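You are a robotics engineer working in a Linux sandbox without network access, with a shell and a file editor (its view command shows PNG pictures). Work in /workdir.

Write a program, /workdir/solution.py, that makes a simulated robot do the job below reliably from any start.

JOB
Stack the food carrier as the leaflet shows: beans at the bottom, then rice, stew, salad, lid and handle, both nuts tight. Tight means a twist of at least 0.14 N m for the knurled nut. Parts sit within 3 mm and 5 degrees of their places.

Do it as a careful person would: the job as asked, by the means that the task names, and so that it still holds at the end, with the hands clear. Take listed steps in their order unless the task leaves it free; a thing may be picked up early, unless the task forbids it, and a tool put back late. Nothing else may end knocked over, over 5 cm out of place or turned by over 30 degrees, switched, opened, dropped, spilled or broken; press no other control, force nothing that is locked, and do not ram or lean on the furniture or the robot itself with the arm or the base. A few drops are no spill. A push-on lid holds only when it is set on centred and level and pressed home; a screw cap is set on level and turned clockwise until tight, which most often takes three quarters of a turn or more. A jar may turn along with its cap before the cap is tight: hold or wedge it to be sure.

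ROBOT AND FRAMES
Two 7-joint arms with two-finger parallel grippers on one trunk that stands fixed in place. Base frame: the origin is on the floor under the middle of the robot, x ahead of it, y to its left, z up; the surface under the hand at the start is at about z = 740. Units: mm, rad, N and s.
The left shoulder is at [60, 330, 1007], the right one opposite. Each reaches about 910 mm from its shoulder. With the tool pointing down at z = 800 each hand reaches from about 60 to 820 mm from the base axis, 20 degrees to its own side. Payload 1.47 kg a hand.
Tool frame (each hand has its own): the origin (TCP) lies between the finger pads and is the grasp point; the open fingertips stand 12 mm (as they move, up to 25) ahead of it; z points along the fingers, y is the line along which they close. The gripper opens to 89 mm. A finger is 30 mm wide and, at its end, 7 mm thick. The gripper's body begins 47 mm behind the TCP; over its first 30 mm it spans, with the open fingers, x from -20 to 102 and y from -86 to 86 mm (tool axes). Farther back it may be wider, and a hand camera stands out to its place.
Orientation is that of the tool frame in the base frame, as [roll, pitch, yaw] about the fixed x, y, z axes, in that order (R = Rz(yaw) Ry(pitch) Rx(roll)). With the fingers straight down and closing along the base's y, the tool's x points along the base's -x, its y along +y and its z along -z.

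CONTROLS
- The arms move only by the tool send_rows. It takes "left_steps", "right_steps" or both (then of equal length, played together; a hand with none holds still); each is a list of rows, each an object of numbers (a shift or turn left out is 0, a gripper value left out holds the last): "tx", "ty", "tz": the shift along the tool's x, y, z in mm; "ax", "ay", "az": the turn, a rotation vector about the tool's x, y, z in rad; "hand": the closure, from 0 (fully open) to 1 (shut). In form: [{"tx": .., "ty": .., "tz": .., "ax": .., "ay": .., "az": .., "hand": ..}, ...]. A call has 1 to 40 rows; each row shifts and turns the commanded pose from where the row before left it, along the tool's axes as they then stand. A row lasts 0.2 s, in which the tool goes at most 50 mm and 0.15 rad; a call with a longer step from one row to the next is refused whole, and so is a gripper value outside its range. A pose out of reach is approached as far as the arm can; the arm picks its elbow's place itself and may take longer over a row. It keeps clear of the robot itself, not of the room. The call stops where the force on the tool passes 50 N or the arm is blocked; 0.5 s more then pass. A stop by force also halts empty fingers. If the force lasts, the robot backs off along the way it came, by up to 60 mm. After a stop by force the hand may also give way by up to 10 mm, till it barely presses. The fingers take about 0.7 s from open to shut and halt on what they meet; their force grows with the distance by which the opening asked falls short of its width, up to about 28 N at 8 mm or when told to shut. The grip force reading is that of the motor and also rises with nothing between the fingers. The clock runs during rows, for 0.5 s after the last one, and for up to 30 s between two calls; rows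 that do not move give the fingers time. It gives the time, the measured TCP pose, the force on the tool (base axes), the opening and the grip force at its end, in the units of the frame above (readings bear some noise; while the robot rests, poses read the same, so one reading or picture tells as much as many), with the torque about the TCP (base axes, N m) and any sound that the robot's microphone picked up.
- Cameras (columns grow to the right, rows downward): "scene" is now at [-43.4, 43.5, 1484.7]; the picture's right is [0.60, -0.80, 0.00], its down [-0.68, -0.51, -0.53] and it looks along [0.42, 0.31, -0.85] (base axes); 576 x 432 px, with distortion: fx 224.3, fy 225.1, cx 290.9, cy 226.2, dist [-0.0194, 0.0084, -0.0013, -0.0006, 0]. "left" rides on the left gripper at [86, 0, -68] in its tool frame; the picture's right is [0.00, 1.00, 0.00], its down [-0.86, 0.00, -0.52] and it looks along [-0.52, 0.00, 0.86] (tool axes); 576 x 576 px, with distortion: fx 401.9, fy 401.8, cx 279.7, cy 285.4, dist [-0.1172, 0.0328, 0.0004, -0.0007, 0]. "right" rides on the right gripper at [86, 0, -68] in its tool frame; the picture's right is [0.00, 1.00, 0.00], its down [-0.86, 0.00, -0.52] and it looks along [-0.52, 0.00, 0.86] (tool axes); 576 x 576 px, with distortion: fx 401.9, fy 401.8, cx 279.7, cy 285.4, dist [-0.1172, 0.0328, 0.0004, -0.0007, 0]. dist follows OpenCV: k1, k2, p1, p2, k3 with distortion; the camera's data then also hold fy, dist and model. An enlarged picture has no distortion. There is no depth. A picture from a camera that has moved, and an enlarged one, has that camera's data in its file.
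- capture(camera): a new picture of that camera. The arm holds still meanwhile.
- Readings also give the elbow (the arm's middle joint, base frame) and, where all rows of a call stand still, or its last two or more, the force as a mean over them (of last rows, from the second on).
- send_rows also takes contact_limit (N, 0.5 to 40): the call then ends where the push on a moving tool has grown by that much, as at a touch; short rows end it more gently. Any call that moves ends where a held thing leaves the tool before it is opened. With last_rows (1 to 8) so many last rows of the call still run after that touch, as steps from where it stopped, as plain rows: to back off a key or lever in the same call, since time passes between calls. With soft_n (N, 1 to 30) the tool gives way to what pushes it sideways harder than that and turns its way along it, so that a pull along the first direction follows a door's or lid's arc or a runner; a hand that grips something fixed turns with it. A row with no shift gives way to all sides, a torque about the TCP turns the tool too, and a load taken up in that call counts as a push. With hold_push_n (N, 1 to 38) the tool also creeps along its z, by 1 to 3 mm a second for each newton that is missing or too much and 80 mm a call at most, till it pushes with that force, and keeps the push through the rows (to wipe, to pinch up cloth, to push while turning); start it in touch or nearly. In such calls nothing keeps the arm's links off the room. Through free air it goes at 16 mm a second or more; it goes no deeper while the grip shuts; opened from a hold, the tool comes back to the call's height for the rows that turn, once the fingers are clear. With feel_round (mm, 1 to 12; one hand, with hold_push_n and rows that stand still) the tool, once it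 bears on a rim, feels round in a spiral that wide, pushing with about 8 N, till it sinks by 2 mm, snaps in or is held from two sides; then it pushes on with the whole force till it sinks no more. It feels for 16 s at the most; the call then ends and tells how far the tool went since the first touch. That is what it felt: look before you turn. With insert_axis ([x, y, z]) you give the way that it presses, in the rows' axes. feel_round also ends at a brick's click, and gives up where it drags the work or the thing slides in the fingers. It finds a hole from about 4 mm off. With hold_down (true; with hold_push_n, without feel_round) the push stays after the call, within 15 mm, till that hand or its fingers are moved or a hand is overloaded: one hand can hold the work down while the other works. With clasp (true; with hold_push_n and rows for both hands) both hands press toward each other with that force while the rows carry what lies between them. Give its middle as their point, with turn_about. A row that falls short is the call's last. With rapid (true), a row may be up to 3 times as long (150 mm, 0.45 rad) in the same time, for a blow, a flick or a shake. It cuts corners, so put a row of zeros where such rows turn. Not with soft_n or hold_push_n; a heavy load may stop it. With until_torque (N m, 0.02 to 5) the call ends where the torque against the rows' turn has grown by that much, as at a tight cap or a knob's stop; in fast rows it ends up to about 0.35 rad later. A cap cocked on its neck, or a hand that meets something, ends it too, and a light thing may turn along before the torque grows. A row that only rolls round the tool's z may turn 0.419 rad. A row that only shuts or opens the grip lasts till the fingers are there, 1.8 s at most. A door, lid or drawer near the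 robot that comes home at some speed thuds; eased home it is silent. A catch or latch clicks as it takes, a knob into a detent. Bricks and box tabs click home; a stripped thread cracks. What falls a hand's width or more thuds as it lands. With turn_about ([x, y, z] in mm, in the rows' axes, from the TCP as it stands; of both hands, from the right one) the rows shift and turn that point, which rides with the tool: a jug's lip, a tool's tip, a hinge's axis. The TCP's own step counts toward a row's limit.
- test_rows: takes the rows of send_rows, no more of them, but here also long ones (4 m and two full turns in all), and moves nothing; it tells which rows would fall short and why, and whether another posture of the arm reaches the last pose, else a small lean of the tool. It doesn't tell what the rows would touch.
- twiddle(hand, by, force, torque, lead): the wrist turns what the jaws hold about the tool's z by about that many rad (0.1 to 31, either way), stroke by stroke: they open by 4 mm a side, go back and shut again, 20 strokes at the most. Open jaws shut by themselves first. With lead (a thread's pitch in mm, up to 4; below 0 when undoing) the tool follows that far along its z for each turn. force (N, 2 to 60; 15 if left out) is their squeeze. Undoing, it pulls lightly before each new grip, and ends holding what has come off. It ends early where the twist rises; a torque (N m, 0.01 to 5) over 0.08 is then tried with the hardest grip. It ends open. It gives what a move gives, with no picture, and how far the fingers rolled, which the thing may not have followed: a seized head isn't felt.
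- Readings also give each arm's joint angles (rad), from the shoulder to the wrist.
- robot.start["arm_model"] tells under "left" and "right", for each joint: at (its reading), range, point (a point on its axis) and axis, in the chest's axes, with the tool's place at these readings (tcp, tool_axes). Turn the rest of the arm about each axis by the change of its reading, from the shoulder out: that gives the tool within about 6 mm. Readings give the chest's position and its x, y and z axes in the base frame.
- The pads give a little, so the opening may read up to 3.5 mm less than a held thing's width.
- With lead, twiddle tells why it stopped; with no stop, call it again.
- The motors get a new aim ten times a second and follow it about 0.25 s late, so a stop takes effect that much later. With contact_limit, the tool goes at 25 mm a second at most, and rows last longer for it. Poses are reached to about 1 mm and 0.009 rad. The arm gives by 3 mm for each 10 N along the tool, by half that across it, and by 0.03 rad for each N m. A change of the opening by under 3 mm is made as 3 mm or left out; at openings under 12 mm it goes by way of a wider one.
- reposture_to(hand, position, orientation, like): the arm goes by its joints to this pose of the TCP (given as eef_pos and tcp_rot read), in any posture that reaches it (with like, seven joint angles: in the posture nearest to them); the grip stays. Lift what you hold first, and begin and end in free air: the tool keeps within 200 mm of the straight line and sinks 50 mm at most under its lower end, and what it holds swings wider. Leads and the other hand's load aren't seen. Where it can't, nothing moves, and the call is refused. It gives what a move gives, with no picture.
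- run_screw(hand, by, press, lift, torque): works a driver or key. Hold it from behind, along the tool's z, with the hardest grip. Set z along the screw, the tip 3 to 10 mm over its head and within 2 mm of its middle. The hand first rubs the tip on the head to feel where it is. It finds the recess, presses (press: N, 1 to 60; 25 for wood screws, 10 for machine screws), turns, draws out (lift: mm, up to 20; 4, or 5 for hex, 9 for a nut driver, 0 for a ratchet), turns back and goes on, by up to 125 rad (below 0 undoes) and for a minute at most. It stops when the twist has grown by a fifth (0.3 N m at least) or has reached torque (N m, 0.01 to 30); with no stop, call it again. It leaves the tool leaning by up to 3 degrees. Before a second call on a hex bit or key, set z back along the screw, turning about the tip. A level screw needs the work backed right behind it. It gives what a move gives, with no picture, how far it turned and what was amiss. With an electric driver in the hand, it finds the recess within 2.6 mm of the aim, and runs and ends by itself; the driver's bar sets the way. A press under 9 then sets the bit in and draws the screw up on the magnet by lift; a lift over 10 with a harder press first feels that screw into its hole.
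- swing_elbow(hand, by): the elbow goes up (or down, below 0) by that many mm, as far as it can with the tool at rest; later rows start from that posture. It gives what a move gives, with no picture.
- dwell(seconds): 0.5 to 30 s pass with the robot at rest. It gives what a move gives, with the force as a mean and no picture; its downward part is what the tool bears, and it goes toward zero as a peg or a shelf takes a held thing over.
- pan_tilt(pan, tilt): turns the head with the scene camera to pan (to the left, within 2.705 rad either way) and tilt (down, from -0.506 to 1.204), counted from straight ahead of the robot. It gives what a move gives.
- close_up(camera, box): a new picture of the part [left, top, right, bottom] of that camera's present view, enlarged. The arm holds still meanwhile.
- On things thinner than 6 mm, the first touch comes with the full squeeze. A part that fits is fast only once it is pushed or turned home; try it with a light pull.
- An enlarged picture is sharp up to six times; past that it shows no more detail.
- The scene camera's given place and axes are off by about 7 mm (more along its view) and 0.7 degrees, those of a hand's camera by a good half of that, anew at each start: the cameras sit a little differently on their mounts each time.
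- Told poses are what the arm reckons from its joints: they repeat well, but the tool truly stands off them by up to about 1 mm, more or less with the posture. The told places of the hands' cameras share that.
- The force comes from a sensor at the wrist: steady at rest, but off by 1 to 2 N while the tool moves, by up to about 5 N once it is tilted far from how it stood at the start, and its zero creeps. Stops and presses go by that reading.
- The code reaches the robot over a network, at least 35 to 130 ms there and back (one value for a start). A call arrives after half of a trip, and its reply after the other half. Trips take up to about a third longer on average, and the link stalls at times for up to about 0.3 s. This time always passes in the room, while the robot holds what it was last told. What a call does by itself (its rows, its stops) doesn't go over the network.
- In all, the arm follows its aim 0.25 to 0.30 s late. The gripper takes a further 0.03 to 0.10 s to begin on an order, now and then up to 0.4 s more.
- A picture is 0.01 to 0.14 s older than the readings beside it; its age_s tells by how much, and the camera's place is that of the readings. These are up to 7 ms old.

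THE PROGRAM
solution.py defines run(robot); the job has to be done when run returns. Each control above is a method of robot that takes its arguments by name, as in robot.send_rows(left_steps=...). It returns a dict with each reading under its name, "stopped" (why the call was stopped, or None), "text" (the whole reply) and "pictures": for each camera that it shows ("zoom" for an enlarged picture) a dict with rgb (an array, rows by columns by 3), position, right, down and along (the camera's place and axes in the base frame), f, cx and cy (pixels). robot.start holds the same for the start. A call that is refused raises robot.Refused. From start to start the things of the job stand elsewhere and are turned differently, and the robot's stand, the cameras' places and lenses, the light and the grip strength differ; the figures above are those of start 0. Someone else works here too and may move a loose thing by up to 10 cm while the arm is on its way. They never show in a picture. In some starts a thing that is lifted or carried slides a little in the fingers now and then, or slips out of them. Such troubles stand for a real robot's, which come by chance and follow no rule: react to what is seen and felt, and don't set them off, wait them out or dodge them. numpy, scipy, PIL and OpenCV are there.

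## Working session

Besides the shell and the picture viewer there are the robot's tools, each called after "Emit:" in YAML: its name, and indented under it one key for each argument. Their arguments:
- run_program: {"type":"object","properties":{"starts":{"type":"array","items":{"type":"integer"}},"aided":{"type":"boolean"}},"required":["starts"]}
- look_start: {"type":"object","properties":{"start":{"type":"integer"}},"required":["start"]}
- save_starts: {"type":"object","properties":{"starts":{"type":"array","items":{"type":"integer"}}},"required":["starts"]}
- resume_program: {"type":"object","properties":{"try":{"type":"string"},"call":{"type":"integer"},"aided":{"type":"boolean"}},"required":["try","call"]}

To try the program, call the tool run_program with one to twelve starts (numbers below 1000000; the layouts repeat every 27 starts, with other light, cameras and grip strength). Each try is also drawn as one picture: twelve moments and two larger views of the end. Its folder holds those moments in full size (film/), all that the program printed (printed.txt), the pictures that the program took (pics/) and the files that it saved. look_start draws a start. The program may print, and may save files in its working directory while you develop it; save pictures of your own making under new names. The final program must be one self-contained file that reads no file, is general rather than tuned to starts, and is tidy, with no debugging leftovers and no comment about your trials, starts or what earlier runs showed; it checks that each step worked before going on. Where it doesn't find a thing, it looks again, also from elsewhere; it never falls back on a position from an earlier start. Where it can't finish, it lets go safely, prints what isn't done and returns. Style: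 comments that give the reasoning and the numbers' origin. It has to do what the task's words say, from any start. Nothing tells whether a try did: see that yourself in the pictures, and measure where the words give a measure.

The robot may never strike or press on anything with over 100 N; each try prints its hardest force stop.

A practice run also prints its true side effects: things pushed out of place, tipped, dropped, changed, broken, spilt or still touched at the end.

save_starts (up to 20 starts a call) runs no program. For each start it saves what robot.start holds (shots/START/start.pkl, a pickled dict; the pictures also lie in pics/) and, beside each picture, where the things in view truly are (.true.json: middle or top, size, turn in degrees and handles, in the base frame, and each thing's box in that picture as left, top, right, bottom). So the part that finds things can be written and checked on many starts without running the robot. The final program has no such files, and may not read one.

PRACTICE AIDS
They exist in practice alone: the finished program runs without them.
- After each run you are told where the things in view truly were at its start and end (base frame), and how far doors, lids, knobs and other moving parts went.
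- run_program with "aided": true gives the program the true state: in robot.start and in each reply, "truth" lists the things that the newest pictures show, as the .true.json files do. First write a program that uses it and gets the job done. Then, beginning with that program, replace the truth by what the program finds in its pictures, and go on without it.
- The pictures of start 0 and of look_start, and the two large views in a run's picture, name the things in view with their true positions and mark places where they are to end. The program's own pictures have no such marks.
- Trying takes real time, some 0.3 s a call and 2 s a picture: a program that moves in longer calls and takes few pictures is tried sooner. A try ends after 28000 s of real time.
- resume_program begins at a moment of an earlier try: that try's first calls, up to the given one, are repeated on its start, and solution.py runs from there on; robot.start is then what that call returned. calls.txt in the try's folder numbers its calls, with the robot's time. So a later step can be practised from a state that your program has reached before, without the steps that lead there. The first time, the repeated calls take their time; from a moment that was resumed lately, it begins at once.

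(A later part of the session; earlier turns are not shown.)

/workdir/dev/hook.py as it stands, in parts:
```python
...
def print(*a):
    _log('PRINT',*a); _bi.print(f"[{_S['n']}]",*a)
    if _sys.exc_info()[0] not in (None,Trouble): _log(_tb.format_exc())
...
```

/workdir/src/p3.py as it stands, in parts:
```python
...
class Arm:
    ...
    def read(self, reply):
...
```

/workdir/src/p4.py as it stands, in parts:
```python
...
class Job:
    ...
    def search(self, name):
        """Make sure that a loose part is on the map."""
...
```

```bash
cd /workdir && grep -n ">> assemble" runs/028_start95/log.txt; awk '/>> assemble rice/,/>> assemble salad/' runs/028_start95/log.txt | cut -c1-220 | head -150
```

```text
17:[ 14    36] >> assemble beans
81:[ 47    86] >> assemble rice
101:[ 58   101] >> assemble rice
164:[ 91   152] >> assemble stew
226:[120   194] >> assemble salad
237:[124   199] >> assemble salad
303:[159   244] >> assemble lid
324:[170   258] >> assemble lid
387:[202   300] >> assemble handle
450:[232   340] >> assemble nut 1
630:[357   511] >> assemble nut 2
[ 47    86] >> assemble rice
[ 47    86] >> inspect rice
[ 47    86] << inspect False
[ 47    86] >> search rice
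[ 47    86] >> pick rice
[ 48    90] send_rows 11  [679.0, 542.8, 990.3] J7 1.012 J56 [-0.227, 1.482] F [0.0, 0.0, 0.0] M [-0.01, 0.0, 0.0] w 26.6 
[ 49    90]    truth frame(678,320,740,y-95,t0) beans(677,320,745,y85,t0) rice(735,525,740,y-91,t0) stew(573,564,740,y-86,t0) salad(728,91,740,y-90,t0) lid(609,805,740,y-161,t0) handle(517,320,740,y-87,t0) nut(719,-165,7
[ 50    91] send_rows 5  [680.1, 542.8, 833.9] J7 1.054 J56 [-0.269, 1.087] F [0.2, 0.0, -0.2] M [0.02, 0.03, -0.01] w 26.6 
[ 51    91]    truth frame(678,320,740,y-95,t0) beans(677,320,745,y85,t0) rice(735,525,740,y-91,t0) stew(573,564,740,y-86,t0) salad(728,91,740,y-90,t0) lid(609,805,740,y-161,t0) handle(517,320,740,y-87,t0) nut(719,-165,7
[ 51    91]    fit sight_part rice q0.97 s0.93 at [734.  525.5 740.6] yaw89.6 tilt0.0 d [-0.5  0.5  0.6] [0.  0.  0.1] ov17
[ 52    92] send_rows 2  [680.7, 543.7, 825.3] J7 1.063 J56 [-0.269, 1.07] F [0.1, -0.1, 0.1] M [0.01, 0.03, -0.01] w 26.6 
[ 53    94] send_rows 6 {'contact_limit': 4.0} [680.4, 543.1, 795.0] J7 1.068 J56 [-0.276, 1.011] F [0.1, 0.1, -0.1] M [-0.01, 0.02, -0.01] w 26.6 
[ 54    95] send_rows 1  [680.4, 543.3, 795.2] J7 1.068 J56 [-0.276, 1.011] F [0.2, 0.1, -0.1] M [-0.01, 0.03, -0.01] w 26.6 
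[ 55    96] send_rows 1  [680.3, 543.7, 795.4] J7 1.063 J56 [-0.272, 1.011] F [-0.1, -0.5, 2.1] M [-0.02, 0.02, 0.0] w 4.3 
[ 55    96] >> carry
[ 56    98] send_rows 5  [680.2, 543.7, 811.1] J7 1.059 J56 [-0.265, 1.047] F [0.1, -0.1, -2.8] M [0.05, 0.17, -0.01] w 4.3 
[ 57    98]    truth frame(678,320,740,y-95,t0) beans(677,320,745,y85,t0) rice(734,526,753,y-90,t1) stew(573,564,740,y-86,t0) salad(728,91,740,y-90,t0) lid(609,805,740,y-161,t0) handle(517,320,740,y-87,t0) nut(719,-165,7
[ 57    98]    fit see_load rice q0.87 s0.63 at [732.5 526.1 754.5] yaw90.3 tilt0.8 d [-0.6  0.5 -1.9] [0.2 0.4 0.6] ov18
[ 58   101] send_rows 34  [651.3, 532.3, 1087.7] J7 1.0 J56 [-0.204, 1.723] F [0.0, 0.0, 0.0] M [-0.01, 0.02, -0.01] w 0.0 row 14: the held thing left the tool; the commanded pose is now the measured one
[ 58   101] PRINT rice: stopped in row 14 (left hand): the held thing left the tool
[ 58   101] >> assemble rice
[ 58   101] >> inspect rice
[ 58   101] >> measure_rods
[ 59   104] send_rows 11  [652.4, 322.6, 1009.9] J7 0.082 J56 [-0.26, 1.386] F [0.0, -0.1, -0.1] M [0.01, 0.01, -0.01] w 0.0 
[ 60   104]    truth frame(678,320,740,y-95,t0) beans(677,320,745,y85,t0) rice(708,521,740,y-93,t0) stew(573,564,740,y-86,t0) salad(728,91,740,y-90,t0) lid(609,805,740,y-161,t0) handle(517,320,740,y-87,t0) nut(719,-165,7
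[ 60   104]    fit measure_rods  q0.95 s1.00 at [677.3 320.9 740. ] yaw85.1 tilt0.0 d [-0.   0.1  0. ] [0. 0. 0.] ov19
[ 61   104]    fit find_tip  q0.83 s1.00 at [683.2 392.7 946. ] yaw0.0 tilt0.0 d [-0.2  0.1  0. ] [0. 0. 0.] ov20
[ 62   104]    fit find_tip  q0.89 s1.00 at [670.9 248.8 946. ] yaw0.0 tilt0.0 d [-0.2 -0.3  0. ] [0. 0. 0.] ov21
[ 62   104]    frame True [677.09 320.77 740.  ] 85.1
[ 62   104]    fit inspect rice q0.33 s1.00 at [679.7 324.1 781.6] yaw87.3 tilt1.4 d [ 2.6  3.3 -3.4] [-1.1  0.8  2.2] ov22
[ 62   104] << inspect False
[ 62   104] >> search rice
[ 63   107] send_rows 6  [617.4, 490.6, 1120.0] J7 -0.024 J56 [0.042, 0.78] F [0.0, 0.2, 0.0] M [-0.03, 0.01, -0.06] w 88.9 
[ 64   107]    truth frame(678,320,740,y-95,t0) beans(677,320,745,y85,t0) rice(708,521,740,y-93,t0) stew(573,564,740,y-86,t0) salad(728,91,740,y-90,t0) lid(609,805,740,y-161,t0) handle(517,320,740,y-87,t0) nut(719,-165,7
[ 64   107] >> pick rice
[ 65   110] send_rows 13  [652.9, 505.7, 989.9] J7 -1.431 J56 [-0.29, 1.388] F [-0.2, 0.1, -0.1] M [-0.02, -0.01, -0.02] w 26.3 
[ 66   110]    truth frame(678,320,740,y-95,t0) beans(677,320,745,y85,t0) rice(708,521,740,y-93,t0) stew(573,564,740,y-86,t0) salad(728,91,740,y-90,t0) lid(609,805,740,y-161,t0) handle(517,320,740,y-87,t0) nut(719,-165,7
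[ 67   112] send_rows 5  [653.3, 505.9, 833.5] J7 -1.365 J56 [-0.38, 1.014] F [0.1, 0.1, 0.0] M [-0.03, 0.04, -0.01] w 26.3 
[ 68   112]    truth frame(678,320,740,y-95,t0) beans(677,320,745,y85,t0) rice(708,521,740,y-93,t0) stew(573,564,740,y-86,t0) salad(728,91,740,y-90,t0) lid(609,805,740,y-161,t0) handle(517,320,740,y-87,t0) nut(719,-165,7
[ 68   112]    fit sight_part rice q0.89 s0.78 at [707.  521.9 739.8] yaw87.4 tilt0.0 d [ 0.1  1.1 -0.2] [ 0.  0. -0.] ov23
[ 69   114] send_rows 3  [653.0, 507.5, 823.4] J7 -1.363 J56 [-0.387, 0.995] F [0.1, 0.3, 0.0] M [-0.05, 0.02, -0.01] w 26.3 
[ 70   115] send_rows 6 {'contact_limit': 4.0} [653.0, 507.4, 793.9] J7 -1.351 J56 [-0.408, 0.937] F [0.2, 0.2, 0.0] M [-0.03, 0.05, 0.0] w 26.3 
[ 71   116] send_rows 1  [652.9, 507.5, 793.8] J7 -1.351 J56 [-0.408, 0.937] F [0.4, 0.2, 0.0] M [-0.04, 0.07, 0.0] w 26.3 
[ 72   117] send_rows 1  [652.9, 507.5, 793.8] J7 -1.349 J56 [-0.408, 0.937] F [0.3, 0.3, 0.0] M [-0.05, 0.08, 0.0] w 4.3 
[ 72   117] >> carry
[ 73   119] send_rows 5  [652.6, 507.6, 809.1] J7 -1.36 J56 [-0.394, 0.967] F [0.0, 0.2, -3.1] M [-0.07, 0.16, -0.02] w 4.3 
[ 74   119]    truth frame(678,320,740,y-95,t0) beans(677,320,745,y85,t0) rice(707,520,753,y-93,t1) stew(573,564,740,y-86,t0) salad(728,91,740,y-90,t0) lid(609,805,740,y-161,t0) handle(517,320,740,y-87,t0) nut(719,-165,7
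[ 74   119]    fit see_load rice q0.80 s0.56 at [706.8 521.7 753.9] yaw86.9 tilt0.6 d [-0.2 -0.6 -1. ] [-0.4  0.3 -0.6] ov24
[ 75   127] send_rows 35  [528.2, 142.3, 1014.3] J7 -0.876 J56 [-0.101, 1.251] F [0.0, 0.1, -3.1] M [-0.04, 0.17, -0.01] w 4.3 
[ 76   127]    truth frame(678,320,740,y-95,t0) beans(677,320,745,y85,t0) rice(582,154,956,y-91,t0) stew(573,564,740,y-86,t0) salad(728,91,740,y-90,t0) lid(609,805,740,y-161,t0) handle(517,320,740,y-87,t0) nut(719,-165,7
[ 76   127]    fit see_load rice q0.44 s0.57 at [582.9 154.9 957.4] yaw85.1 tilt0.5 d [-0.3 -0.5 -2.5] [-0.6  0.4  0. ] ov25
[ 76   127]    fit see_load rice q0.88 s0.55 at [582.5 155.  957.2] yaw88.5 tilt0.7 d [-0.8 -0.4 -2.6] [-0.5  0.7  3.4] ov26
[ 76   127] >> sight_rod
[ 77   131] send_rows 19  [659.7, 303.2, 1019.5] J7 -1.15 J56 [-0.344, 1.4] F [0.2, 0.1, -3.1] M [-0.05, 0.19, -0.02] w 4.3 
[ 78   131]    truth frame(678,320,740,y-95,t0) beans(677,320,745,y85,t0) rice(715,312,962,y-95,t1) stew(573,564,740,y-86,t0) salad(728,91,740,y-90,t0) lid(609,805,740,y-161,t0) handle(517,320,740,y-87,t0) nut(719,-165,7
[ 78   131]    fit see_load rice q0.85 s0.56 at [715.3 313.2 962.9] yaw85.2 tilt0.3 d [-0.2 -0.1 -0.3] [-0.1  0.2  0.1] ov27
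[ 79   131]    fit find_tip  q0.88 s1.00 at [672.1 249.5 946. ] yaw0.0 tilt0.0 d [1.1 0.5 0. ] [0. 0. 0.] ov28
[ 79   131]    frame [678.21 321.22 740.  ]
[ 79   131] >> line_up 173.8
[ 80   134] send_rows 9  [622.6, 311.2, 970.7] J7 -1.178 J56 [-0.269, 1.187] F [0.2, 0.1, -2.9] M [-0.05, 0.2, -0.01] w 4.3 
[ 81   134]    truth frame(678,320,740,y-95,t0) beans(677,320,745,y85,t0) rice(678,320,913,y-95,t0) stew(573,564,740,y-86,t0) salad(728,91,740,y-90,t0) lid(609,805,740,y-161,t0) handle(517,320,740,y-87,t0) nut(719,-165,7
[ 81   134]    fit see_load rice q0.94 s0.56 at [677.9 320.9 914.1] yaw85.3 tilt0.1 d [-0.2  0.  -0. ] [0.1 0.2 0.1] ov29
[ 81   134] >> lower 45.0
[ 82   139] send_rows 19 {'contact_limit': 3.0} [622.7, 312.2, 948.4] J7 -1.169 J56 [-0.283, 1.131] F [0.2, 0.3, -3.1] M [-0.07, 0.2, -0.01] w 4.3 
[ 83   139]    truth frame(678,320,740,y-95,t0) beans(677,320,745,y85,t0) rice(678,321,891,y-95,t0) stew(573,564,740,y-86,t0) salad(728,91,740,y-90,t0) lid(609,805,740,y-161,t0) handle(517,320,740,y-87,t0) nut(719,-165,7
[ 83   139]    fit see_load rice q0.93 s0.55 at [678.  322.  891.6] yaw85.3 tilt0.1 d [-0.1 -0.   0. ] [0.  0.1 0. ] ov30
[ 84   143] send_rows 20 {'contact_limit': 5.0} [624.1, 311.2, 849.1] J7 -1.082 J56 [-0.412, 0.913] F [-0.8, 0.6, -2.9] M [-0.05, 0.17, -0.03] w 4.3 
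[ 85   146] send_rows 10 {'contact_limit': 6.0} [624.1, 311.4, 840.9] J7 -1.075 J56 [-0.422, 0.887] F [-2.1, 0.4, 1.4] M [-0.11, 0.05, -0.03] w 4.0 
[ 85   146] >> let_go
[ 86   148] send_rows 1  [624.1, 311.3, 841.0] J7 -1.075 J56 [-0.422, 0.888] F [0.1, 0.2, -0.3] M [-0.03, 0.01, -0.01] w 26.6 
[ 87   149] send_rows 4  [623.3, 311.0, 872.6] J7 -1.105 J56 [-0.377, 0.953] F [0.0, 0.0, -0.2] M [-0.01, 0.0, -0.02] w 26.6 
[ 87   149] >> inspect rice
[ 87   149] >> measure_rods
[ 88   152] send_rows 15  [654.8, 322.7, 1009.5] J7 0.054 J56 [-0.206, 1.375] F [0.1, 0.3, -0.2] M [-0.05, 0.01, -0.01] w 26.6 
[ 89   152]    truth frame(678,320,740,y-95,t0) beans(678,320,745,y86,t0) rice(680,320,783,y-95,t2) stew(573,564,740,y-86,t0) salad(728,91,740,y-90,t0) lid(609,805,740,y-161,t0) handle(517,320,740,y-87,t0) nut(719,-165,7
[ 89   152]    fit measure_rods  q0.94 s1.00 at [678.6 320.1 740. ] yaw85.5 tilt0.0 d [ 0.4 -1.1  0. ] [0.  0.  0.4] ov31
[ 90   152]    fit find_tip  q0.86 s1.00 at [683.3 392.4 946. ] yaw0.0 tilt0.0 d [-0.9  0.6  0. ] [0. 0. 0.] ov32
[ 91   152]    fit find_tip  q0.91 s1.00 at [671.4 248.8 946. ] yaw0.0 tilt0.0 d [-1.6  0.5  0. ] [0. 0. 0.] ov33
[ 91   152]    frame True [677.36 320.61 740.  ] 85.3
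[ 91   152]    fit inspect rice q0.92 s1.00 at [679.7 320.2 785.8] yaw85.4 tilt1.4 d [ 2.3 -0.4  0.8] [ 0.3 -1.4  0.2] ov34
[ 91   152] << inspect True
[ 91   152]    rel [-0.23 -2.33  0.83] 1.410802788382961
[ 91   152] << assemble None
[ 91   152] >> assemble stew
[ 91   152] >> inspect stew
[ 91   152] << inspect False
[ 91   152] >> search stew
[ 91   152] >> pick stew
[ 92   156] send_rows 12  [518.2, 577.2, 990.3] J7 0.848 J56 [-0.017, 1.201] F [0.3, 0.1, -0.2] M [-0.01, 0.05, -0.01] w 26.6 
[ 93   156]    truth frame(678,320,740,y-95,t0) beans(678,320,745,y86,t0) rice(680,320,783,y-95,t2) stew(573,564,740,y-86,t0) salad(728,91,740,y-90,t0) lid(609,805,740,y-161,t0) handle(517,320,740,y-87,t0) nut(719,-165,7
[ 93   156]    fit refresh leaflet q0.83 s1.00 at [678.9 318.9 740. ] yaw85.2 tilt0.0 d [ 1.6 -1.7  0. ] [ 0.   0.  -0.1] ov35
[ 94   158] send_rows 5  [518.9, 576.5, 834.0] J7 0.888 J56 [-0.077, 0.794] F [0.0, 0.0, -0.2] M [-0.01, 0.01, -0.01] w 26.6 
[ 95   158]    truth frame(678,320,740,y-95,t0) beans(678,320,745,y86,t0) rice(680,320,783,y-95,t2) stew(573,564,740,y-86,t0) salad(728,91,740,y-90,t0) lid(609,805,740,y-161,t0) handle(517,320,740,y-87,t0) nut(719,-165,7
[ 95   158]    fit sight_part stew q0.97 s0.93 at [571.8 563.6 740.9] yaw94.4 tilt0.0 d [-0.7  0.3  0.9] [0.  0.  0.2] ov36
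[ 96   159] send_rows 2  [517.4, 576.8, 825.2] J7 0.89 J56 [-0.079, 0.771] F [0.0, 0.1, 0.0] M [-0.03, 0.01, -0.02] w 26.6 
[ 97   161] send_rows 6 {'contact_limit': 4.0} [518.1, 576.9, 795.0] J7 0.901 J56 [-0.093, 0.7] F [0.1, 0.2, -0.3] M [-0.03, 0.01, -0.01] w 26.6 
[ 98   162] send_rows 1  [518.3, 576.8, 795.2] J7 0.901 J56 [-0.093, 0.7] F [0.0, 0.2, -0.4] M [-0.04, 0.01, 0.0] w 26.6 
[ 99   163] send_rows 1  [518.3, 576.8, 795.3] J7 0.899 J56 [-0.093, 0.698] F [-0.4, 0.2, -0.1] M [-0.02, -0.01, -0.05] w 4.3 
[ 99   163] >> carry
[100   164] send_rows 5  [518.2, 576.4, 811.5] J7 0.897 J56 [-0.087, 0.744] F [-0.1, 0.1, -3.5] M [0.02, 0.18, -0.01] w 4.3 
[101   164]    truth frame(678,320,740,y-95,t0) beans(678,320,745,y86,t0) rice(680,320,783,y-95,t2) stew(573,564,753,y-86,t1) salad(728,91,740,y-90,t0) lid(609,805,740,y-161,t0) handle(517,320,740,y-87,t0) nut(719,-165,7
[101   164]    fit see_load stew q0.90 s0.63 at [572.  563.6 755.6] yaw94.7 tilt0.8 d [-0.7  0.5 -1.5] [0.1 0.4 0.5] ov37
[102   166] send_rows 6  [559.6, 488.0, 811.3] J7 0.929 J56 [-0.108, 0.726] F [-0.2, 0.3, -3.4] M [0.01, 0.14, -0.02] w 4.3 
[103   166]    truth frame(678,320,740,y-95,t0) beans(678,320,745,y86,t0) rice(680,320,783,y-95,t2) stew(612,466,756,y-95,t0) salad(728,91,740,y-90,t0) lid(609,805,740,y-161,t0) handle(517,320,740,y-87,t0) nut(719,-165,7
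[103   166]    fit see_load stew q0.92 s0.64 at [611.1 466.1 756.5] yaw85.1 tilt0.2 d [-0.3  0.2  0. ] [ 0.1  0.1 -0.1] ov38
[104   170] send_rows 12  [559.2, 488.1, 1016.4] J7 0.876 J56 [-0.028, 1.265] F [0.0, 0.1, -3.4] M [0.04, 0.18, -0.02] w 4.7 
[105   170]    truth frame(678,320,740,y-95,t0) beans(678,320,745,y86,t0) rice(680,320,783,y-95,t2) stew(611,466,960,y-95,t1) salad(728,91,740,y-90,t0) lid(609,805,740,y-161,t0) handle(517,320,740,y-87,t0) nut(719,-165,7
[105   170]    fit see_load stew q0.91 s0.65 at [610.3 466.4 961.6] yaw85.0 tilt0.3 d [-0.2  0.1 -0. ] [ 0.1  0.2 -0. ] ov39
[105   170] >> sight_rod
[106   174] send_rows 17  [661.5, 341.9, 1015.9] J7 1.232 J56 [-0.152, 1.374] F [0.1, 0.1, -3.8] M [0.05, 0.18, -0.01] w 4.7 
[107   174]    truth frame(678,320,740,y-95,t0) beans(678,320,745,y86,t0) rice(680,320,783,y-95,t2) stew(713,320,960,y-95,t0) salad(728,91,740,y-90,t0) lid(609,805,740,y-161,t0) handle(517,320,740,y-87,t0) nut(719,-165,7
[107   174]    fit see_load stew q0.92 s0.65 at [712.4 320.2 961.2] yaw85.0 tilt0.2 d [-0.2  0.  -0.1] [ 0.   0.2 -0.1] ov40
[108   174]    fit find_tip  q0.78 s1.00 at [683.8 392.1 946. ] yaw0.0 tilt0.0 d [ 0.5 -0.2  0. ] [0. 0. 0.] ov41
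[108   174]    fit find_tip  q0.78 s1.00 at [683.8 392.1 946. ] yaw0.0 tilt0.0 d [-4.  -0.2  0. ] [0. 0. 0.] ov42
[108   174]    fit find_tip  q0.58 s1.00 at [685.4 395.6 946. ] yaw0.0 tilt0.0 d [-0.2 -0.7  0. ] [0. 0. 0.] ov43
[108   174]    fit find_tip  q0.58 s1.00 at [679.8 396.8 946. ] yaw0.0 tilt0.0 d [-1.2  0.6  0. ] [0. 0. 0.] ov44
[108   174]    fit find_tip  q0.54 s1.00 at [677.5 393.5 946. ] yaw0.0 tilt0.0 d [-1.3  1.1  0. ] [0. 0. 0.] ov45
[108   174]    fit find_tip  q0.43 s1.00 at [680.9 389.  946. ] yaw0.0 tilt0.0 d [-0.2  0.5  0. ] [0. 0. 0.] ov46
[108   174]    fit find_tip  q0.60 s1.00 at [688.5 389.5 946. ] yaw0.0 tilt0.0 d [2.9 1.1 0. ] [0. 0. 0.] ov47
[108   174]    frame [677.81 320.38 740.  ]
[108   174] >> line_up 173.8
[109   177] send_rows 9  [626.8, 341.9, 968.8] J7 1.218 J56 [-0.113, 1.183] F [0.0, 0.3, -3.6] M [0.01, 0.18, -0.02] w 4.7 
[110   177]    truth frame(678,320,740,y-95,t0) beans(678,320,745,y86,t0) rice(680,320,783,y-95,t2) stew(678,320,913,y-95,t0) salad(728,91,740,y-90,t0) lid(609,805,740,y-161,t0) handle(517,320,740,y-87,t0) nut(719,-165,7
[110   177]    fit see_load stew q0.93 s0.65 at [677.9 320.  913.8] yaw85.1 tilt0.2 d [-0.1  0.   0. ] [0.  0.1 0. ] ov48
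[110   177] >> lower 85.0
[111   181] send_rows 19 {'contact_limit': 3.0} [627.0, 341.4, 946.1] J7 1.223 J56 [-0.12, 1.124] F [0.2, 0.2, -3.6] M [0.04, 0.2, -0.01] w 4.7 
[112   181]    truth frame(678,320,740,y-95,t0) beans(678,320,745,y86,t0) rice(680,320,783,y-95,t2) stew(679,319,890,y-95,t0) salad(728,91,740,y-90,t0) lid(609,805,740,y-161,t0) handle(517,320,740,y-87,t0) nut(719,-165,7
[112   181]    fit see_load stew q0.91 s0.65 at [678.1 319.5 891.2] yaw85.1 tilt0.3 d [0.  0.1 0. ] [ 0. -0.  0.] ov49
[113   184] send_rows 12 {'contact_limit': 5.0} [627.0, 341.5, 887.7] J7 1.248 J56 [-0.159, 0.972] F [0.1, 0.2, -3.5] M [0.03, 0.19, -0.01] w 4.7 
[114   187] send_rows 10 {'contact_limit': 6.0} [627.1, 341.7, 879.4] J7 1.251 J56 [-0.164, 0.941] F [-1.6, -0.1, 1.9] M [0.09, -0.02, 0.01] w 4.3 
[114   187] >> let_go
[115   189] send_rows 1  [627.0, 341.8, 879.6] J7 1.251 J56 [-0.164, 0.941] F [0.1, 0.2, -0.3] M [-0.04, 0.03, -0.02] w 26.6 
[116   190] send_rows 4  [626.7, 341.9, 911.4] J7 1.237 J56 [-0.141, 1.018] F [0.2, 0.1, -0.5] M [-0.03, 0.03, -0.01] w 26.6 
[116   190] >> inspect stew
[116   190] >> measure_rods
[117   194] send_rows 13  [653.8, 321.9, 1009.9] J7 0.075 J56 [-0.244, 1.372] F [0.2, 0.3, -0.4] M [-0.05, 0.03, -0.01] w 26.6 
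[118   194]    truth frame(678,320,740,y-95,t0) beans(678,320,745,y86,t0) rice(680,320,783,y-95,t2) stew(680,320,823,y-95,t2) salad(728,91,740,y-90,t0) lid(609,805,740,y-161,t0) handle(517,320,740,y-87,t0) nut(719,-165,7
[118   194]    fit measure_rods  q0.91 s1.00 at [678.1 320.1 740. ] yaw85.1 tilt0.0 d [ 0.3 -0.3  0. ] [ 0.   0.  -0.2] ov50
[119   194]    fit find_tip  q0.88 s1.00 at [683.4 392.3 946. ] yaw0.0 tilt0.0 d [-0.9  0.5  0. ] [0. 0. 0.] ov51
[120   194]    fit find_tip  q0.92 s1.00 at [671.4 248.7 946. ] yaw0.0 tilt0.0 d [-0.5  0.3  0. ] [0. 0. 0.] ov52
[120   194]    frame True [677.43 320.51 740.  ] 85.2
[120   194]    fit inspect stew q0.94 s1.00 at [679.5 320.  826.2] yaw85.0 tilt1.7 d [ 2.  -0.5  1.2] [ 0.1 -1.7 -0.2] ov53
[120   194] << inspect True
[120   194]    rel [-0.31 -2.08  1.19] 1.7488706350115848
[120   194] << assemble None
[120   194] >> assemble salad
```

```bash
cd /workdir && cat > dev/rel.py <<'EOF'
import re,sys,glob,numpy as np
rows={}
num=lambda s:[float(x) for x in re.findall(r'-?\d+\.?\d*(?:e-?\d+)?',s)]
for run in sys.argv[1:]:
  for f in sorted(glob.glob(f'runs/{run}_start*/log.txt')):
    L=open(f).read().split('\n'); name=None; tcp=None; top=None
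    for i,l in enumerate(L):
        if '>> assemble' in l: name=l.split('assemble ')[1]
        if '>> lower' in l: inl=True; tcps=[]; 
        if 'send_rows' in l and 'contact_limit' in l:
            m=re.search(r'\} \[([^\]]*)\].* F \[([^\]]*)\] M \[([^\]]*)\]',l); last=(num(m[1]),num(m[2]),num(m[3]))
        if 'fit see_load' in l: sl=num(l.split(' at ')[1].split(']')[0])
        if '   frame True' in l: fr=num(l.split('True')[1])
        if '   frame [' in l: fr2=num(l.split('frame')[1])
        if 'fit inspect' in l: p=num(l.split(' at ')[1].split(']')[0]); rot=num(l.split('] [')[1].split(']')[0])
        if '   rel' in l and 'nut' not in name:
            tcp,F,M=last; d=np.array(p[:2])-fr[:2]
            u=np.array(fr[:2])-tcp[:2]
            if name in('lid','handle'): u=np.array(fr[:2])-[60,330]
            u/=np.linalg.norm(u); v=np.array([-u[1],u[0]])
            o=np.array(fr[:2])-[60,330]; o/=np.linalg.norm(o)
            r=num(l.split('rel')[1])
            rows.setdefault(name,[]).append((f.split('/')[1],d@u,d@v,r[2],r[3],np.array(F[:2])@u,np.array(F[:2])@v,F[2],u@o,d@o,(np.array(sl[:2])-fr2[:2])@u, -np.array(rot[:2])@v))
for k,v in rows.items():
    a=np.array([x[1:] for x in v]); np.set_printoptions(precision=1,suppress=True,linewidth=200)
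    print(k,len(v),'cols: along side dz tilt Fa Fs Fz u.o d.o held_along tilt_along'); print('  mean',a.mean(0)); print('  std ',a.std(0)); print('  max ',np.abs(a).max(0))
    for x in v:
        if np.hypot(x[1],x[2])>1.9 or x[4]>1.0: print('     ',x[0],np.array(x[1:]))
EOF
python3 dev/rel.py 024 028 016
```

```text
beans 27 cols: along side dz tilt Fa Fs Fz u.o d.o held_along tilt_along
  mean [ 0.5  0.5 -0.3  0.4 -0.4  0.3  0.2  0.6 -0.1  0.3  0.1]
  std  [0.8 0.8 0.4 0.3 0.8 0.5 1.8 0.5 1.  0.4 0.4]
  max  [1.8 1.8 1.1 1.2 2.2 1.4 2.9 1.  1.7 1.2 1. ]
      024_start70 [-0.3 -0.1  0.5  1.1  0.3 -0.1 -1.9 -0.3  0.2  0.3 -1. ]
      028_start94 [ 1.8  0.9  0.2  1.2  0.4  0.7  1.  -0.5 -1.6  1.2  0.9]
      028_start95 [-1.8 -0.7 -0.2  0.2  1.   0.  -2.2  1.  -1.7 -0.  -0.2]
rice 27 cols: along side dz tilt Fa Fs Fz u.o d.o held_along tilt_along
  mean [ 0.4  0.1 -0.1  0.4 -0.2 -0.1 -0.7  0.6  0.3  0.3  0. ]
  std  [0.8 0.7 0.4 0.3 0.6 0.4 1.9 0.6 0.9 0.5 0.5]
  max  [2.2 1.7 1.  1.4 2.  0.9 3.5 1.  2.3 1.4 1.4]
      028_start95 [ 2.2 -0.8  0.8  1.4 -2.   0.8  1.4  1.   2.3 -0.1  1.4]
stew 27 cols: along side dz tilt Fa Fs Fz u.o d.o held_along tilt_along
  mean [ 0.6  0.2  0.1  0.3 -0.2 -0.2 -0.8  0.6  0.6  0.4  0. ]
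  std  [0.6 0.5 0.4 0.3 0.5 0.5 1.6 0.5 0.7 0.4 0.4]
  max  [2.1 1.  1.2 1.7 1.4 1.5 2.5 1.  2.1 1.2 1.5]
      028_start95 [ 2.1  0.3  1.2  1.7 -1.4 -0.7  1.9  0.9  2.1  0.6  1.5]
salad 27 cols: along side dz tilt Fa Fs Fz u.o d.o held_along tilt_along
  mean [ 0.5  0.   0.2  0.2 -0.6  0.3  2.5  0.6  0.5  0.2  0.1]
  std  [0.6 0.5 0.3 0.3 0.6 0.7 1.2 0.5 0.6 0.4 0.3]
  max  [2.2 1.1 1.3 1.7 1.5 1.7 3.8 1.  2.2 1.4 1.7]
      028_start95 [ 2.2 -0.3  1.3  1.7  0.9  0.3  2.2  1.   2.2  0.1  1.7]
lid 26 cols: along side dz tilt Fa Fs Fz u.o d.o held_along tilt_along
  mean [ 0.6  0.2 -0.1  0.5 -0.6 -0.   3.   1.   0.6  0.4 -0.2]
  std  [1.1 0.6 0.5 0.2 0.7 0.3 1.  0.  1.1 0.8 0.4]
  max  [3.  1.3 1.1 1.5 2.  0.8 5.  1.  3.  2.2 1.5]
      028_start80 [ 1.9  0.4 -0.3  0.4 -1.1  0.3  3.6  1.   1.9  0.9 -0.3]
      028_start82 [ 2.3 -0.2  0.8  0.3 -2.  -0.   4.3  1.   2.3  1.4 -0.3]
      028_start95 [ 2.9  0.8  1.1  1.5 -1.   0.1  0.2  1.   2.9  2.2  1.5]
      016_start58 [ 3.  -0.5 -0.3  0.3 -0.8 -0.1  2.9  1.   3.   1.9 -0.3]
handle 26 cols: along side dz tilt Fa Fs Fz u.o d.o held_along tilt_along
  mean [ 0.2 -0.  -0.6  0.3 -0.2  0.   0.4  1.   0.2 -0.1 -0. ]
  std  [0.5 0.4 0.6 0.4 0.4 0.3 1.4 0.  0.5 1.7 0.4]
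  max  [1.2 1.  2.2 2.  1.2 0.7 2.1 1.  1.2 8.2 2. ]
      028_start95 [ 0.9 -0.   1.1  2.   0.3  0.   0.2  1.   0.9 -0.3  2. ]
```

```bash
cd /workdir && sed -n 150,397p src/p1.py
```

```text
    a, b = np.array(a, float), np.array(b, float)
    points = a + (b - a) * (np.arange(count)[:, None] + 0.5) / count
    return np.stack([points, np.tile((b - a) / length(b - a), (count, 1))], 1)


def flanks(a, b, radius, count, eye):
    """The two silhouette lines of a cylinder from a to b."""
    a, b = np.array(a, float), np.array(b, float)
    axis = (b - a) / length(b - a)
    out = eye - a - axis * ((eye - a) @ axis)
    distance = max(length(out), 1.01 * radius)
    out, k = out / distance, radius / distance
    offsets = [radius * (k * out + side * np.sqrt(1 - k * k) * np.cross(axis, out))
               for side in (1, -1)]
    return np.vstack([line(a + o, b + o, count) for o in offsets])


def drum(radius, bottom, top, count, eye):
    """The silhouette of an upright cylinder: its foot wherever its side shows, else its top."""
    ring = arc([0, 0, top], radius, count)
    ring[ring[:, 0, :2] @ eye[:2] > radius ** 2, 0, 2] = bottom
    if apart(eye, [0, 0]) < 0.3 * (eye[2] - top):
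        return ring
    return np.vstack([ring, flanks([0, 0, bottom], [0, 0, top], radius, 4, eye)])


def chamfered_end(radius, chamfer, count, eye):
    """The end, at the origin, of a cylinder below it: its flat face and its silhouette."""
    face, shoulder = arc([0, 0, 0], radius - chamfer, count), arc([0, 0, -chamfer], radius, count)
    outward = np.cross(face[:, 1], UP)

    def seen(ring, normals):
        return ((eye - ring[:, 0]) * normals).sum(1) > 0

    return np.vstack([face[seen(face, UP) | seen(face, outward + UP)],
                      shoulder[seen(shoulder, outward + UP) != seen(shoulder, outward)]])


def tabs(root, tip, half_width, corner, z, count):
    """Two flat tabs with rounded corners, one toward each end of the x axis."""
    one = np.vstack([piece for side in (1, -1) for piece in (
        line([root, side * half_width, z], [tip - corner, side * half_width, z], count),
        arc([tip - corner, side * (half_width - corner), z], corner, 8, 0, side * np.pi / 2))])
    return np.vstack([one, one * [-1, -1, 1]])


def holes(z, radius):
    return np.vstack([arc([side * ROD_X, 0, z], radius, 16) for side in (1, -1)])


def rim(z, eye):
    # Outside, the rim is chamfered by 1 mm; a flat line of sight passes over that.
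    outer, top = arc([0, 0, z - 1], RIM_OUT, 64), arc([0, 0, z], RIM_OUT - 1.05, 64)
    flat = RIM_OUT - outer[:, 0, :2] @ eye[:2] / RIM_OUT > eye[2] - z
    outer[flat] = top[flat]
    return np.vstack([arc([0, 0, z], RIM_IN, 80), outer])


def sighted_at(edges, eye, z):
    """Where the lines of sight to these edges pass the height z."""
    points = edges[:, 0]
    return (points + (z - points[:, 2:]) / (eye[2] - points[:, 2:]) * (eye - points))[:, :2]


def past_rim(edges, eye, z):
    """Those edges outside a vessel that its rim, at height z, doesn't hide."""
    return edges[length(sighted_at(edges, eye, z)) > RIM_OUT + 1]


PAN_EARS = np.vstack([tabs(60, 85, 13.1, 11.3, EAR_TOP, 6), holes(EAR_TOP, HOLE_RADIUS + 0.2)])
FRAME_EARS = tabs(61, 85, 14.1, 12.5, 3.8, 5)
STRAP = tabs(0, STRAP_END, 13.1, 12.6, 0, 18)


def pan_outline(eye):
    return np.vstack([rim(PAN_HEIGHT, eye), past_rim(PAN_EARS, eye, PAN_HEIGHT)])


def dish_outline(eye):
    return np.vstack([rim(DISH_RIM, eye), past_rim(FRAME_EARS, eye, DISH_RIM)])


def frame_outline(eye):
    return np.vstack([dish_outline(eye)] + [flanks([x, 0, 15], [x, 0, ROD_TOP], ROD_RADIUS, 38, eye)
                                            for x in (ROD_X, -ROD_X)])


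def tip_outline(eye):
    """The last 10 mm of a rod, as an enlarged picture shows them."""
    radius = ROD_RADIUS - 0.05
    return np.vstack([chamfered_end(radius, 1.0, 32, eye), flanks([0, 0, -10], [0, 0, -1], radius, 8, eye)])


def lid_outline(eye):
    return np.vstack([arc([0, 0, LID_EDGE], LID_RADIUS, 80),
                      drum(KNOB_RADIUS - 0.1, LID_FACE, KNOB_TOP - 0.4, 44, eye)])


def past_bar(edges, eye):
    """Those edges under a handle's bar that it doesn't hide."""
    points = edges[:, 0]
    sight = eye - points
    across = np.maximum((sight[:, 1:] ** 2).sum(1), 1e-6)
    share = (([0, BAR_Z] - points[:, 1:]) * sight[:, 1:]).sum(1) / across
    nearest = points + share[:, None] * sight
    return edges[(share < 0) | (length(nearest[:, 1:] - [0, BAR_Z]) > BAR_RADIUS + 1)
                 | (abs(nearest[:, 0]) > BAR_END + 8)]


def posts_and_bar(eye):
    edges = [flanks([2 - BAR_END, 0, BAR_Z], [BAR_END - 2, 0, BAR_Z], BAR_RADIUS, 16, eye)]
    for side in (1, -1):
        edges.append(posed_outline(lambda e: chamfered_end(BAR_RADIUS, 2.0, 24, e),
                                   Pose([side * BAR_END, 0, BAR_Z], turn([0, side * np.pi / 2, 0])), eye))
        if abs(eye[1]) > 1.5 * abs(eye[2]):      # from above, the posts hardly show
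            x = side * POST_X
            edges.append(flanks([x, 0, 13], [x, 0, 31], POST_RADIUS, 14, eye))
    return np.vstack(edges)


def handle_outline(eye):
    """From any side, as the handle may have fallen over."""
    outward = np.cross(STRAP[:, 1], UP)
    outward *= np.sign((outward * STRAP[:, 0]).sum(1))[:, None]
    sight = eye - STRAP[:, 0]
    # A side of the strap shows both its edges once it is seen at 6 degrees or more.
    side_seen = (sight * outward).sum(1) > 0.1 * length(sight)
    near, far = (STRAP_TOP, 0.0) if eye[2] > STRAP_TOP / 2 else (0.0, STRAP_TOP)
    strap = [STRAP + [near * UP, 0 * UP], STRAP[side_seen] + [far * UP, 0 * UP]]
    if abs(eye[2]) > 0.5 * abs(eye[1]):
        strap.append(holes(near, HOLE_RADIUS - 0.2))
    return np.vstack([past_bar(np.vstack(strap), eye), posts_and_bar(eye)])


def past_handle(edges, eye):
    """Those edges under a handle that it doesn't hide."""
    return past_bar(edges[abs(sighted_at(edges, eye, STRAP_TOP / 2)[:, 1]) > 16], eye)


def nut_outline(eye):
    return np.vstack([drum(NUT_RADIUS, NUT_SHOULDER, NUT_TOP - 0.7, 44, eye),
                      half_ring([0, 0, NUT_TOP - 0.4], 3.2, 8, eye, far=True),
                      half_ring([0, 0, NUT_TOP], 3.45, 8, eye, far=False)])


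def posed_outline(outline, pose, eye):
    """A part's outline in the frame in which the part has this pose."""
    edges = outline(pose.local(eye))
    return np.stack([pose.place(edges[:, 0]), edges[:, 1] @ pose.R.T], 1)


OUTLINES = {"frame": frame_outline, "lid": lid_outline, "handle": handle_outline,
            "nut": nut_outline, **{name: pan_outline for name in PANS}}


def kind(name):
    """'nut 1' and 'nut 2' are both of the kind 'nut'."""
    return name.split()[0]


# ---------------------------------------------------------------- solids
FULL_OPENING = 88.8
FINGER_SIDE = 15.0                        # half a finger's width, and ...
CAMERA = np.array([86.0, 0.0, -68.0])     # ... the camera's place on the tool, from the task


def finger_reach(opening):
    """How far the fingertips stand ahead of the TCP: they swing on an arc."""
    return float(np.interp(opening, [0, 27, 44, 62, 75, FULL_OPENING],
                           [24.7, 25.1, 24, 20.8, 17.3, 12.3]))


class Block:
    """A box between two values each of x, y and z, its upright edges rounded."""

    def __init__(self, x, y, z, rounding=0.0):
        spans = np.array([x, y, z], float)
        self.middle, self.half = spans.mean(1), abs(spans[:, 1] - spans[:, 0]) / 2
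        self.core, self.rounding = self.half[:2] - rounding, rounding

    def gap(self, points):
        """The least distance from any of the points; 0 if one is inside."""
        out = abs(points - self.middle)
        beside = length(np.maximum(out[:, :2] - self.core, 0)) - self.rounding
        return np.hypot(np.maximum(beside, 0), np.maximum(out[:, 2] - self.half[2], 0)).min()

    def skin(self, step=14.0):
        """Points on the top and on the sides, `step` apart at the most."""
        axes = [np.linspace(-h, h, int(np.ceil(2 * h / step)) + 1) for h in self.half]
        grid = np.stack(np.meshgrid(*axes), -1).reshape(-1, 3)
        grid = grid[(abs(grid[:, :2]) == self.half[:2]).any(1) | (grid[:, 2] == self.half[2])]
        core = np.clip(grid[:, :2], -self.core, self.core)
        out = grid[:, :2] - core
        grid[:, :2] = core + out * np.minimum(1, self.rounding / (length(out) + 1e-9))[:, None]
        return grid + self.middle


def cylinder(radius, z, x=0.0):
    return Block((x - radius, x + radius), (-radius, radius), z, radius)


def strip(z):
    """The strap, or a pair of ears."""
    return Block((-STRAP_END, STRAP_END), (-13.3, 13.3), z, 11)


def finger_shapes(opening, margin):
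    """The fingers as their camera shows them: tip, shank, joint and two links.

    Each is the hull of two cuts across the tool's z, and each cut is given by
    its half width in x, its span in y and its z.
    """
    tip, y = finger_reach(opening), opening / 2
    shapes = [[(14.5, y, y + 6.5, tip), (14.5, y, y + 6.5, tip - 18)],
              [(14, y, y + 11.5, tip - 18), (14, y, y + 11.5, tip - 44)],
              [(12, y + 4, y + 16, tip - 41), (12, y + 2, y + 18, tip - 50)],
              [(8, y + 2, y + 17, tip - 45), (6, y + 2, y + 35, tip - 61)],
              [(6, y + 2, y + 35, tip - 61), (6, 8, 75, -80)]]
    return [np.array([[end * (half + margin), side * span, z + margin]
                      for half, inner, outer, z in cuts for end in (1, -1)
                      for span in (inner - margin, outer + margin)])
            for cuts in shapes for side in (1, -1)]


def hand_blocks(opening):
    """Fingers, body, camera and wrist, in the tool frame: all that might knock."""
    tip, y = finger_reach(opening), opening / 2
    fingers = [Block((-16, 16), (side * y, side * (y + thick)), (tip - end, tip - start))
               for side in (1, -1)
               for thick, start, end in ((7, 0, 17), (12, 17, 42), (24, 41, 55), (45, 50, 72))]
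    return fingers + [Block((-40, 40), (-62, 62), (-150, -55), 20),
                      Block((20, 103), (-17, 17), (-110, -50)), cylinder(55, (-300, -150))]


BLOCKS = {"frame": [cylinder(RIM_OUT, (0, DISH_RIM)), strip((0, 4))]
          + [cylinder(ROD_RADIUS, (0, ROD_TOP), side * ROD_X) for side in (1, -1)],
          "lid": [cylinder(LID_RADIUS, (0, LID_FACE)), cylinder(KNOB_RADIUS, (LID_FACE, KNOB_TOP))],
          "handle": [strip((0, STRAP_TOP)), Block((-BAR_END, BAR_END), (-BAR_RADIUS, BAR_RADIUS),
                                                  (STRAP_TOP, BAR_Z + BAR_RADIUS))],
          "nut": [cylinder(NUT_RADIUS, (0, NUT_TOP))],
          **{name: [cylinder(RIM_OUT, (0, PAN_HEIGHT)), strip((EAR_TOP - 3, EAR_TOP))]
             for name in PANS}}
SKINS = {name: np.vstack([block.skin() for block in blocks]) for name, blocks in BLOCKS.items()}
SKINS["leaflet"] = np.array([foot + share * (LEAFLET_RIDGE - foot) + [0, y, 0]
                             for foot in np.array([[0, 0, 0], [LEAFLET_PROP, 0, 0]])
                             for share in np.linspace(0, 1, 16)
                             for y in np.linspace(-LEAFLET_SIDE, LEAFLET_SIDE, 22)])
```

```bash
cd /workdir && cat > dev/rel2.py <<'EOF'
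import re,sys,glob,numpy as np
num=lambda s:[float(x) for x in re.findall(r'-?\d+\.?\d*(?:e-?\d+)?',s)]
np.set_printoptions(precision=1,suppress=True,linewidth=200)
A=[]
for run in sys.argv[1:]:
  for f in sorted(glob.glob(f'runs/{run}_start*/log.txt')):
    L=open(f).read().split('\n'); name=None; R={}
    for i,l in enumerate(L):
        if '>> assemble' in l: name=l.split('assemble ')[1]
        if '   truth' in l: T={m[1]:num(m[2]) for m in re.finditer(r'(\w+)\(([^)]*)\)',l)}
        if '   frame True' in l: fr=num(l.split('True')[1])
        if 'fit inspect' in l: p=num(l.split(' at ')[1].split(']')[0])
        if '   rel' in l and name in('salad','lid'):
            o=np.array(fr[:2])-[60,330]; o/=np.linalg.norm(o); B=np.array([o,[-o[1],o[0]]])
            R[name]=B@(np.array(p[:2])-fr[:2])
            if name=='lid' and 'truth' not in R and 'lid' in T and 'frame' in T:
                R['truth']=B@(np.array(T['lid'][:2])-T['frame'][:2]); R['ts']=B@(np.array(T['salad'][:2])-T['frame'][:2]) if 'salad' in T else np.zeros(2)*np.nan
    if 'truth' in R: print(f.split('/')[1],'salad',R['salad'],'true',R['ts'],'lid',R['lid'],'true',R['truth'],'lid-salad',R['lid']-R['salad']); A.append(np.r_[R['salad'],R['ts'],R['lid'],R['truth']])
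A=np.array(A); print(np.nanmean(A,0),np.nanstd(A,0))
EOF
python3 dev/rel2.py 024 028 016; awk '/>> assemble lid/,/>> assemble handle/' runs/016_start58/log.txt | grep -v truth | tail -24 | cut -c1-200
```

```text
024_start69 salad [ 0.9 -1. ] true [ 0.8 -1.2] lid [ 1.6 -0.9] true [ 2.  -0.3] lid-salad [0.7 0. ]
024_start70 salad [ 0.1 -0.1] true [0. 0.] lid [ 0.5 -0.4] true [0. 0.] lid-salad [ 0.4 -0.3]
024_start71 salad [ 0.6 -0.9] true [-0.3 -0.9] lid [ 0.5 -0.5] true [-0.3 -0.9] lid-salad [-0.1  0.4]
024_start72 salad [0.2 0.2] true [0. 0.] lid [0.8 0.1] true [0. 0.] lid-salad [ 0.6 -0. ]
024_start73 salad [ 0.1 -0.4] true [ 1. -1.] lid [-0.5 -0.2] true [-0. -1.] lid-salad [-0.7  0.2]
024_start74 salad [ 0.8 -0. ] true [ 1.  -0.1] lid [0.5 0. ] true [0. 0.] lid-salad [-0.2  0. ]
024_start75 salad [-0.5  0.2] true [0. 0.] lid [-1.   0.9] true [-0.9  0.4] lid-salad [-0.5  0.6]
024_start76 salad [ 0.3 -0.4] true [ 0.9 -1.1] lid [ 0.9 -0.5] true [ 0.9 -1.1] lid-salad [ 0.7 -0.2]
024_start77 salad [ 0.2 -0.1] true [0. 0.] lid [ 1.2 -0.6] true [ 0.9 -1.1] lid-salad [ 1.1 -0.5]
028_start100 salad [0.2 0.4] true [0. 0.] lid [0.2 1.3] true [0. 2.] lid-salad [-0.  1.]
028_start78 salad [0.1 0.5] true [0. 0.] lid [-0.5  0.9] true [0. 0.] lid-salad [-0.6  0.4]
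028_start79 salad [0.7 0.8] true [0. 0.] lid [0.1 0. ] true [0. 0.] lid-salad [-0.6 -0.7]
028_start80 salad [1.2 0.3] true [1.4 0.4] lid [1.9 0.4] true [1.4 0.4] lid-salad [0.7 0.1]
028_start81 salad [-0.4 -0.2] true [-1.   0.2] lid [-1.1  0.2] true [-2.   0.4] lid-salad [-0.7  0.4]
028_start82 salad [1.  0.2] true [ 1.  -0.3] lid [ 2.3 -0.2] true [2.2 0.4] lid-salad [ 1.3 -0.4]
028_start85 salad [0.7 0.4] true [ 1.  -0.1] lid [1.1 1. ] true [1.1 0.8] lid-salad [0.4 0.6]
028_start93 salad [ 0.3 -0.3] true [ 1. -1.] lid [-0.3 -0.3] true [ 0. -1.] lid-salad [-0.5 -0. ]
028_start94 salad [0.6 0.8] true [0.1 1. ] lid [-0.   0.7] true [0.1 1. ] lid-salad [-0.6 -0.1]
028_start95 salad [2.2 0.3] true [2. 1.] lid [2.9 0.8] true [3. 1.] lid-salad [0.8 0.5]
016_start52 salad [-0.1  0.1] true [0. 0.] lid [-0.9  0.9] true [-1.  1.] lid-salad [-0.8  0.8]
016_start53 salad [ 1.4 -1.1] true [ 1.8 -0.9] lid [ 1.2 -0.5] true [ 0.9 -0.5] lid-salad [-0.3  0.6]
016_start54 salad [-0.3  0.1] true [0. 0.] lid [0.3 0.4] true [0. 0.] lid-salad [0.5 0.3]
016_start55 salad [0.4 0.2] true [ 1.  -0.3] lid [1.1 0.1] true [ 1.  -0.3] lid-salad [ 0.7 -0.2]
016_start56 salad [0.5 0.7] true [0.4 0.9] lid [-0.   0.7] true [0. 0.] lid-salad [-0.6 -0. ]
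016_start57 salad [0.7 0.1] true [0. 0.] lid [0.5 0.4] true [0. 0.] lid-salad [-0.2  0.3]
016_start58 salad [1.7 0.2] true [ 1.  -0.1] lid [ 3.  -0.5] true [ 3.  -0.4] lid-salad [ 1.3 -0.8]
[ 0.5  0.   0.5 -0.1  0.6  0.2  0.5  0. ] [0.6 0.5 0.7 0.6 1.1 0.6 1.1 0.7]
[168   268] >> line_up 178.0
[169   270] send_rows 7  [638.3, 410.8, 954.4] J7 0.859 F [0.1, -0.1, -0.9] M [0.02, 0.02, 0.0] w 41.5 
[170   270]    fit see_load lid q0.85 s0.73 at [638.6 411.3 918.4] yaw-61.8 tilt0.3 d [-0.   0.  -0.1] [-0.1 -0.   0. ] ov97
[170   270] >> lower 166.0
[171   273] send_rows 12 {'contact_limit': 6.0} [639.2, 410.9, 941.8] J7 0.862 F [-0.8, -0.2, 2.9] M [0.03, 0.13, 0.0] w 41.5 
[171   273] >> let_go
[172   274] send_rows 1  [638.9, 411.0, 939.5] J7 0.862 F [0.1, 0.0, -0.1] M [0.0, 0.01, 0.0] w 61.5 
[173   276] send_rows 4  [638.4, 410.9, 973.4] J7 0.855 F [0.0, 0.0, -0.1] M [-0.01, 0.0, -0.01] w 61.5 
[173   276] >> inspect lid
[173   276] >> measure_rods
[174   278] send_rows 11  [612.5, 414.6, 1009.0] J7 -0.244 F [-0.1, -0.1, -0.3] M [0.01, -0.01, 0.0] w 61.5 
[175   278]    fit measure_rods  q0.76 s1.00 at [637.7 410.8 740. ] yaw81.9 tilt0.0 d [ 1.  -0.4  0. ] [0. 0. 1.] ov98
[176   278]    fit find_tip  q0.80 s1.00 at [647.6 482.8 946. ] yaw0.0 tilt0.0 d [-0.2  0.7  0. ] [0. 0. 0.] ov99
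[177   278]    fit find_tip  q0.62 s1.00 at [628.  342.6 946. ] yaw0.0 tilt0.0 d [0.4 3.1 0. ] [0. 0. 0.] ov100
[177   278]    fit find_tip  q0.25 s1.00 at [630.3 339.2 946. ] yaw0.0 tilt0.0 d [-1.7 -0.3  0. ] [0. 0. 0.] ov101
[177   278]    fit find_tip  q0.60 s1.00 at [629.2 343.7 946. ] yaw0.0 tilt0.0 d [-0.6  0.3  0. ] [0. 0. 0.] ov102
[177   278]    fit find_tip  q0.66 s1.00 at [627.7 342.4 946. ] yaw0.0 tilt0.0 d [ 2.3 -1.1  0. ] [0. 0. 0.] ov103
[177   278]    fit find_tip  q0.82 s1.00 at [624.9 340.  946. ] yaw0.0 tilt0.0 d [1.8 0.5 0. ] [0. 0. 0.] ov104
[177   278]    frame True [636.26 411.4  740.  ] 81.0
[177   278]    fit inspect lid q0.93 s1.00 at [639.3 411.3 905.7] yaw-61.7 tilt0.3 d [ 1.4 -0.6 -0.3] [-0.   0.3 -0. ] ov105
[177   278] << inspect True
[177   278]    rel [ 0.4  -2.98 -0.27] 0.3449023041493471
[177   278] << assemble True
[177   278] >> assemble handle
```

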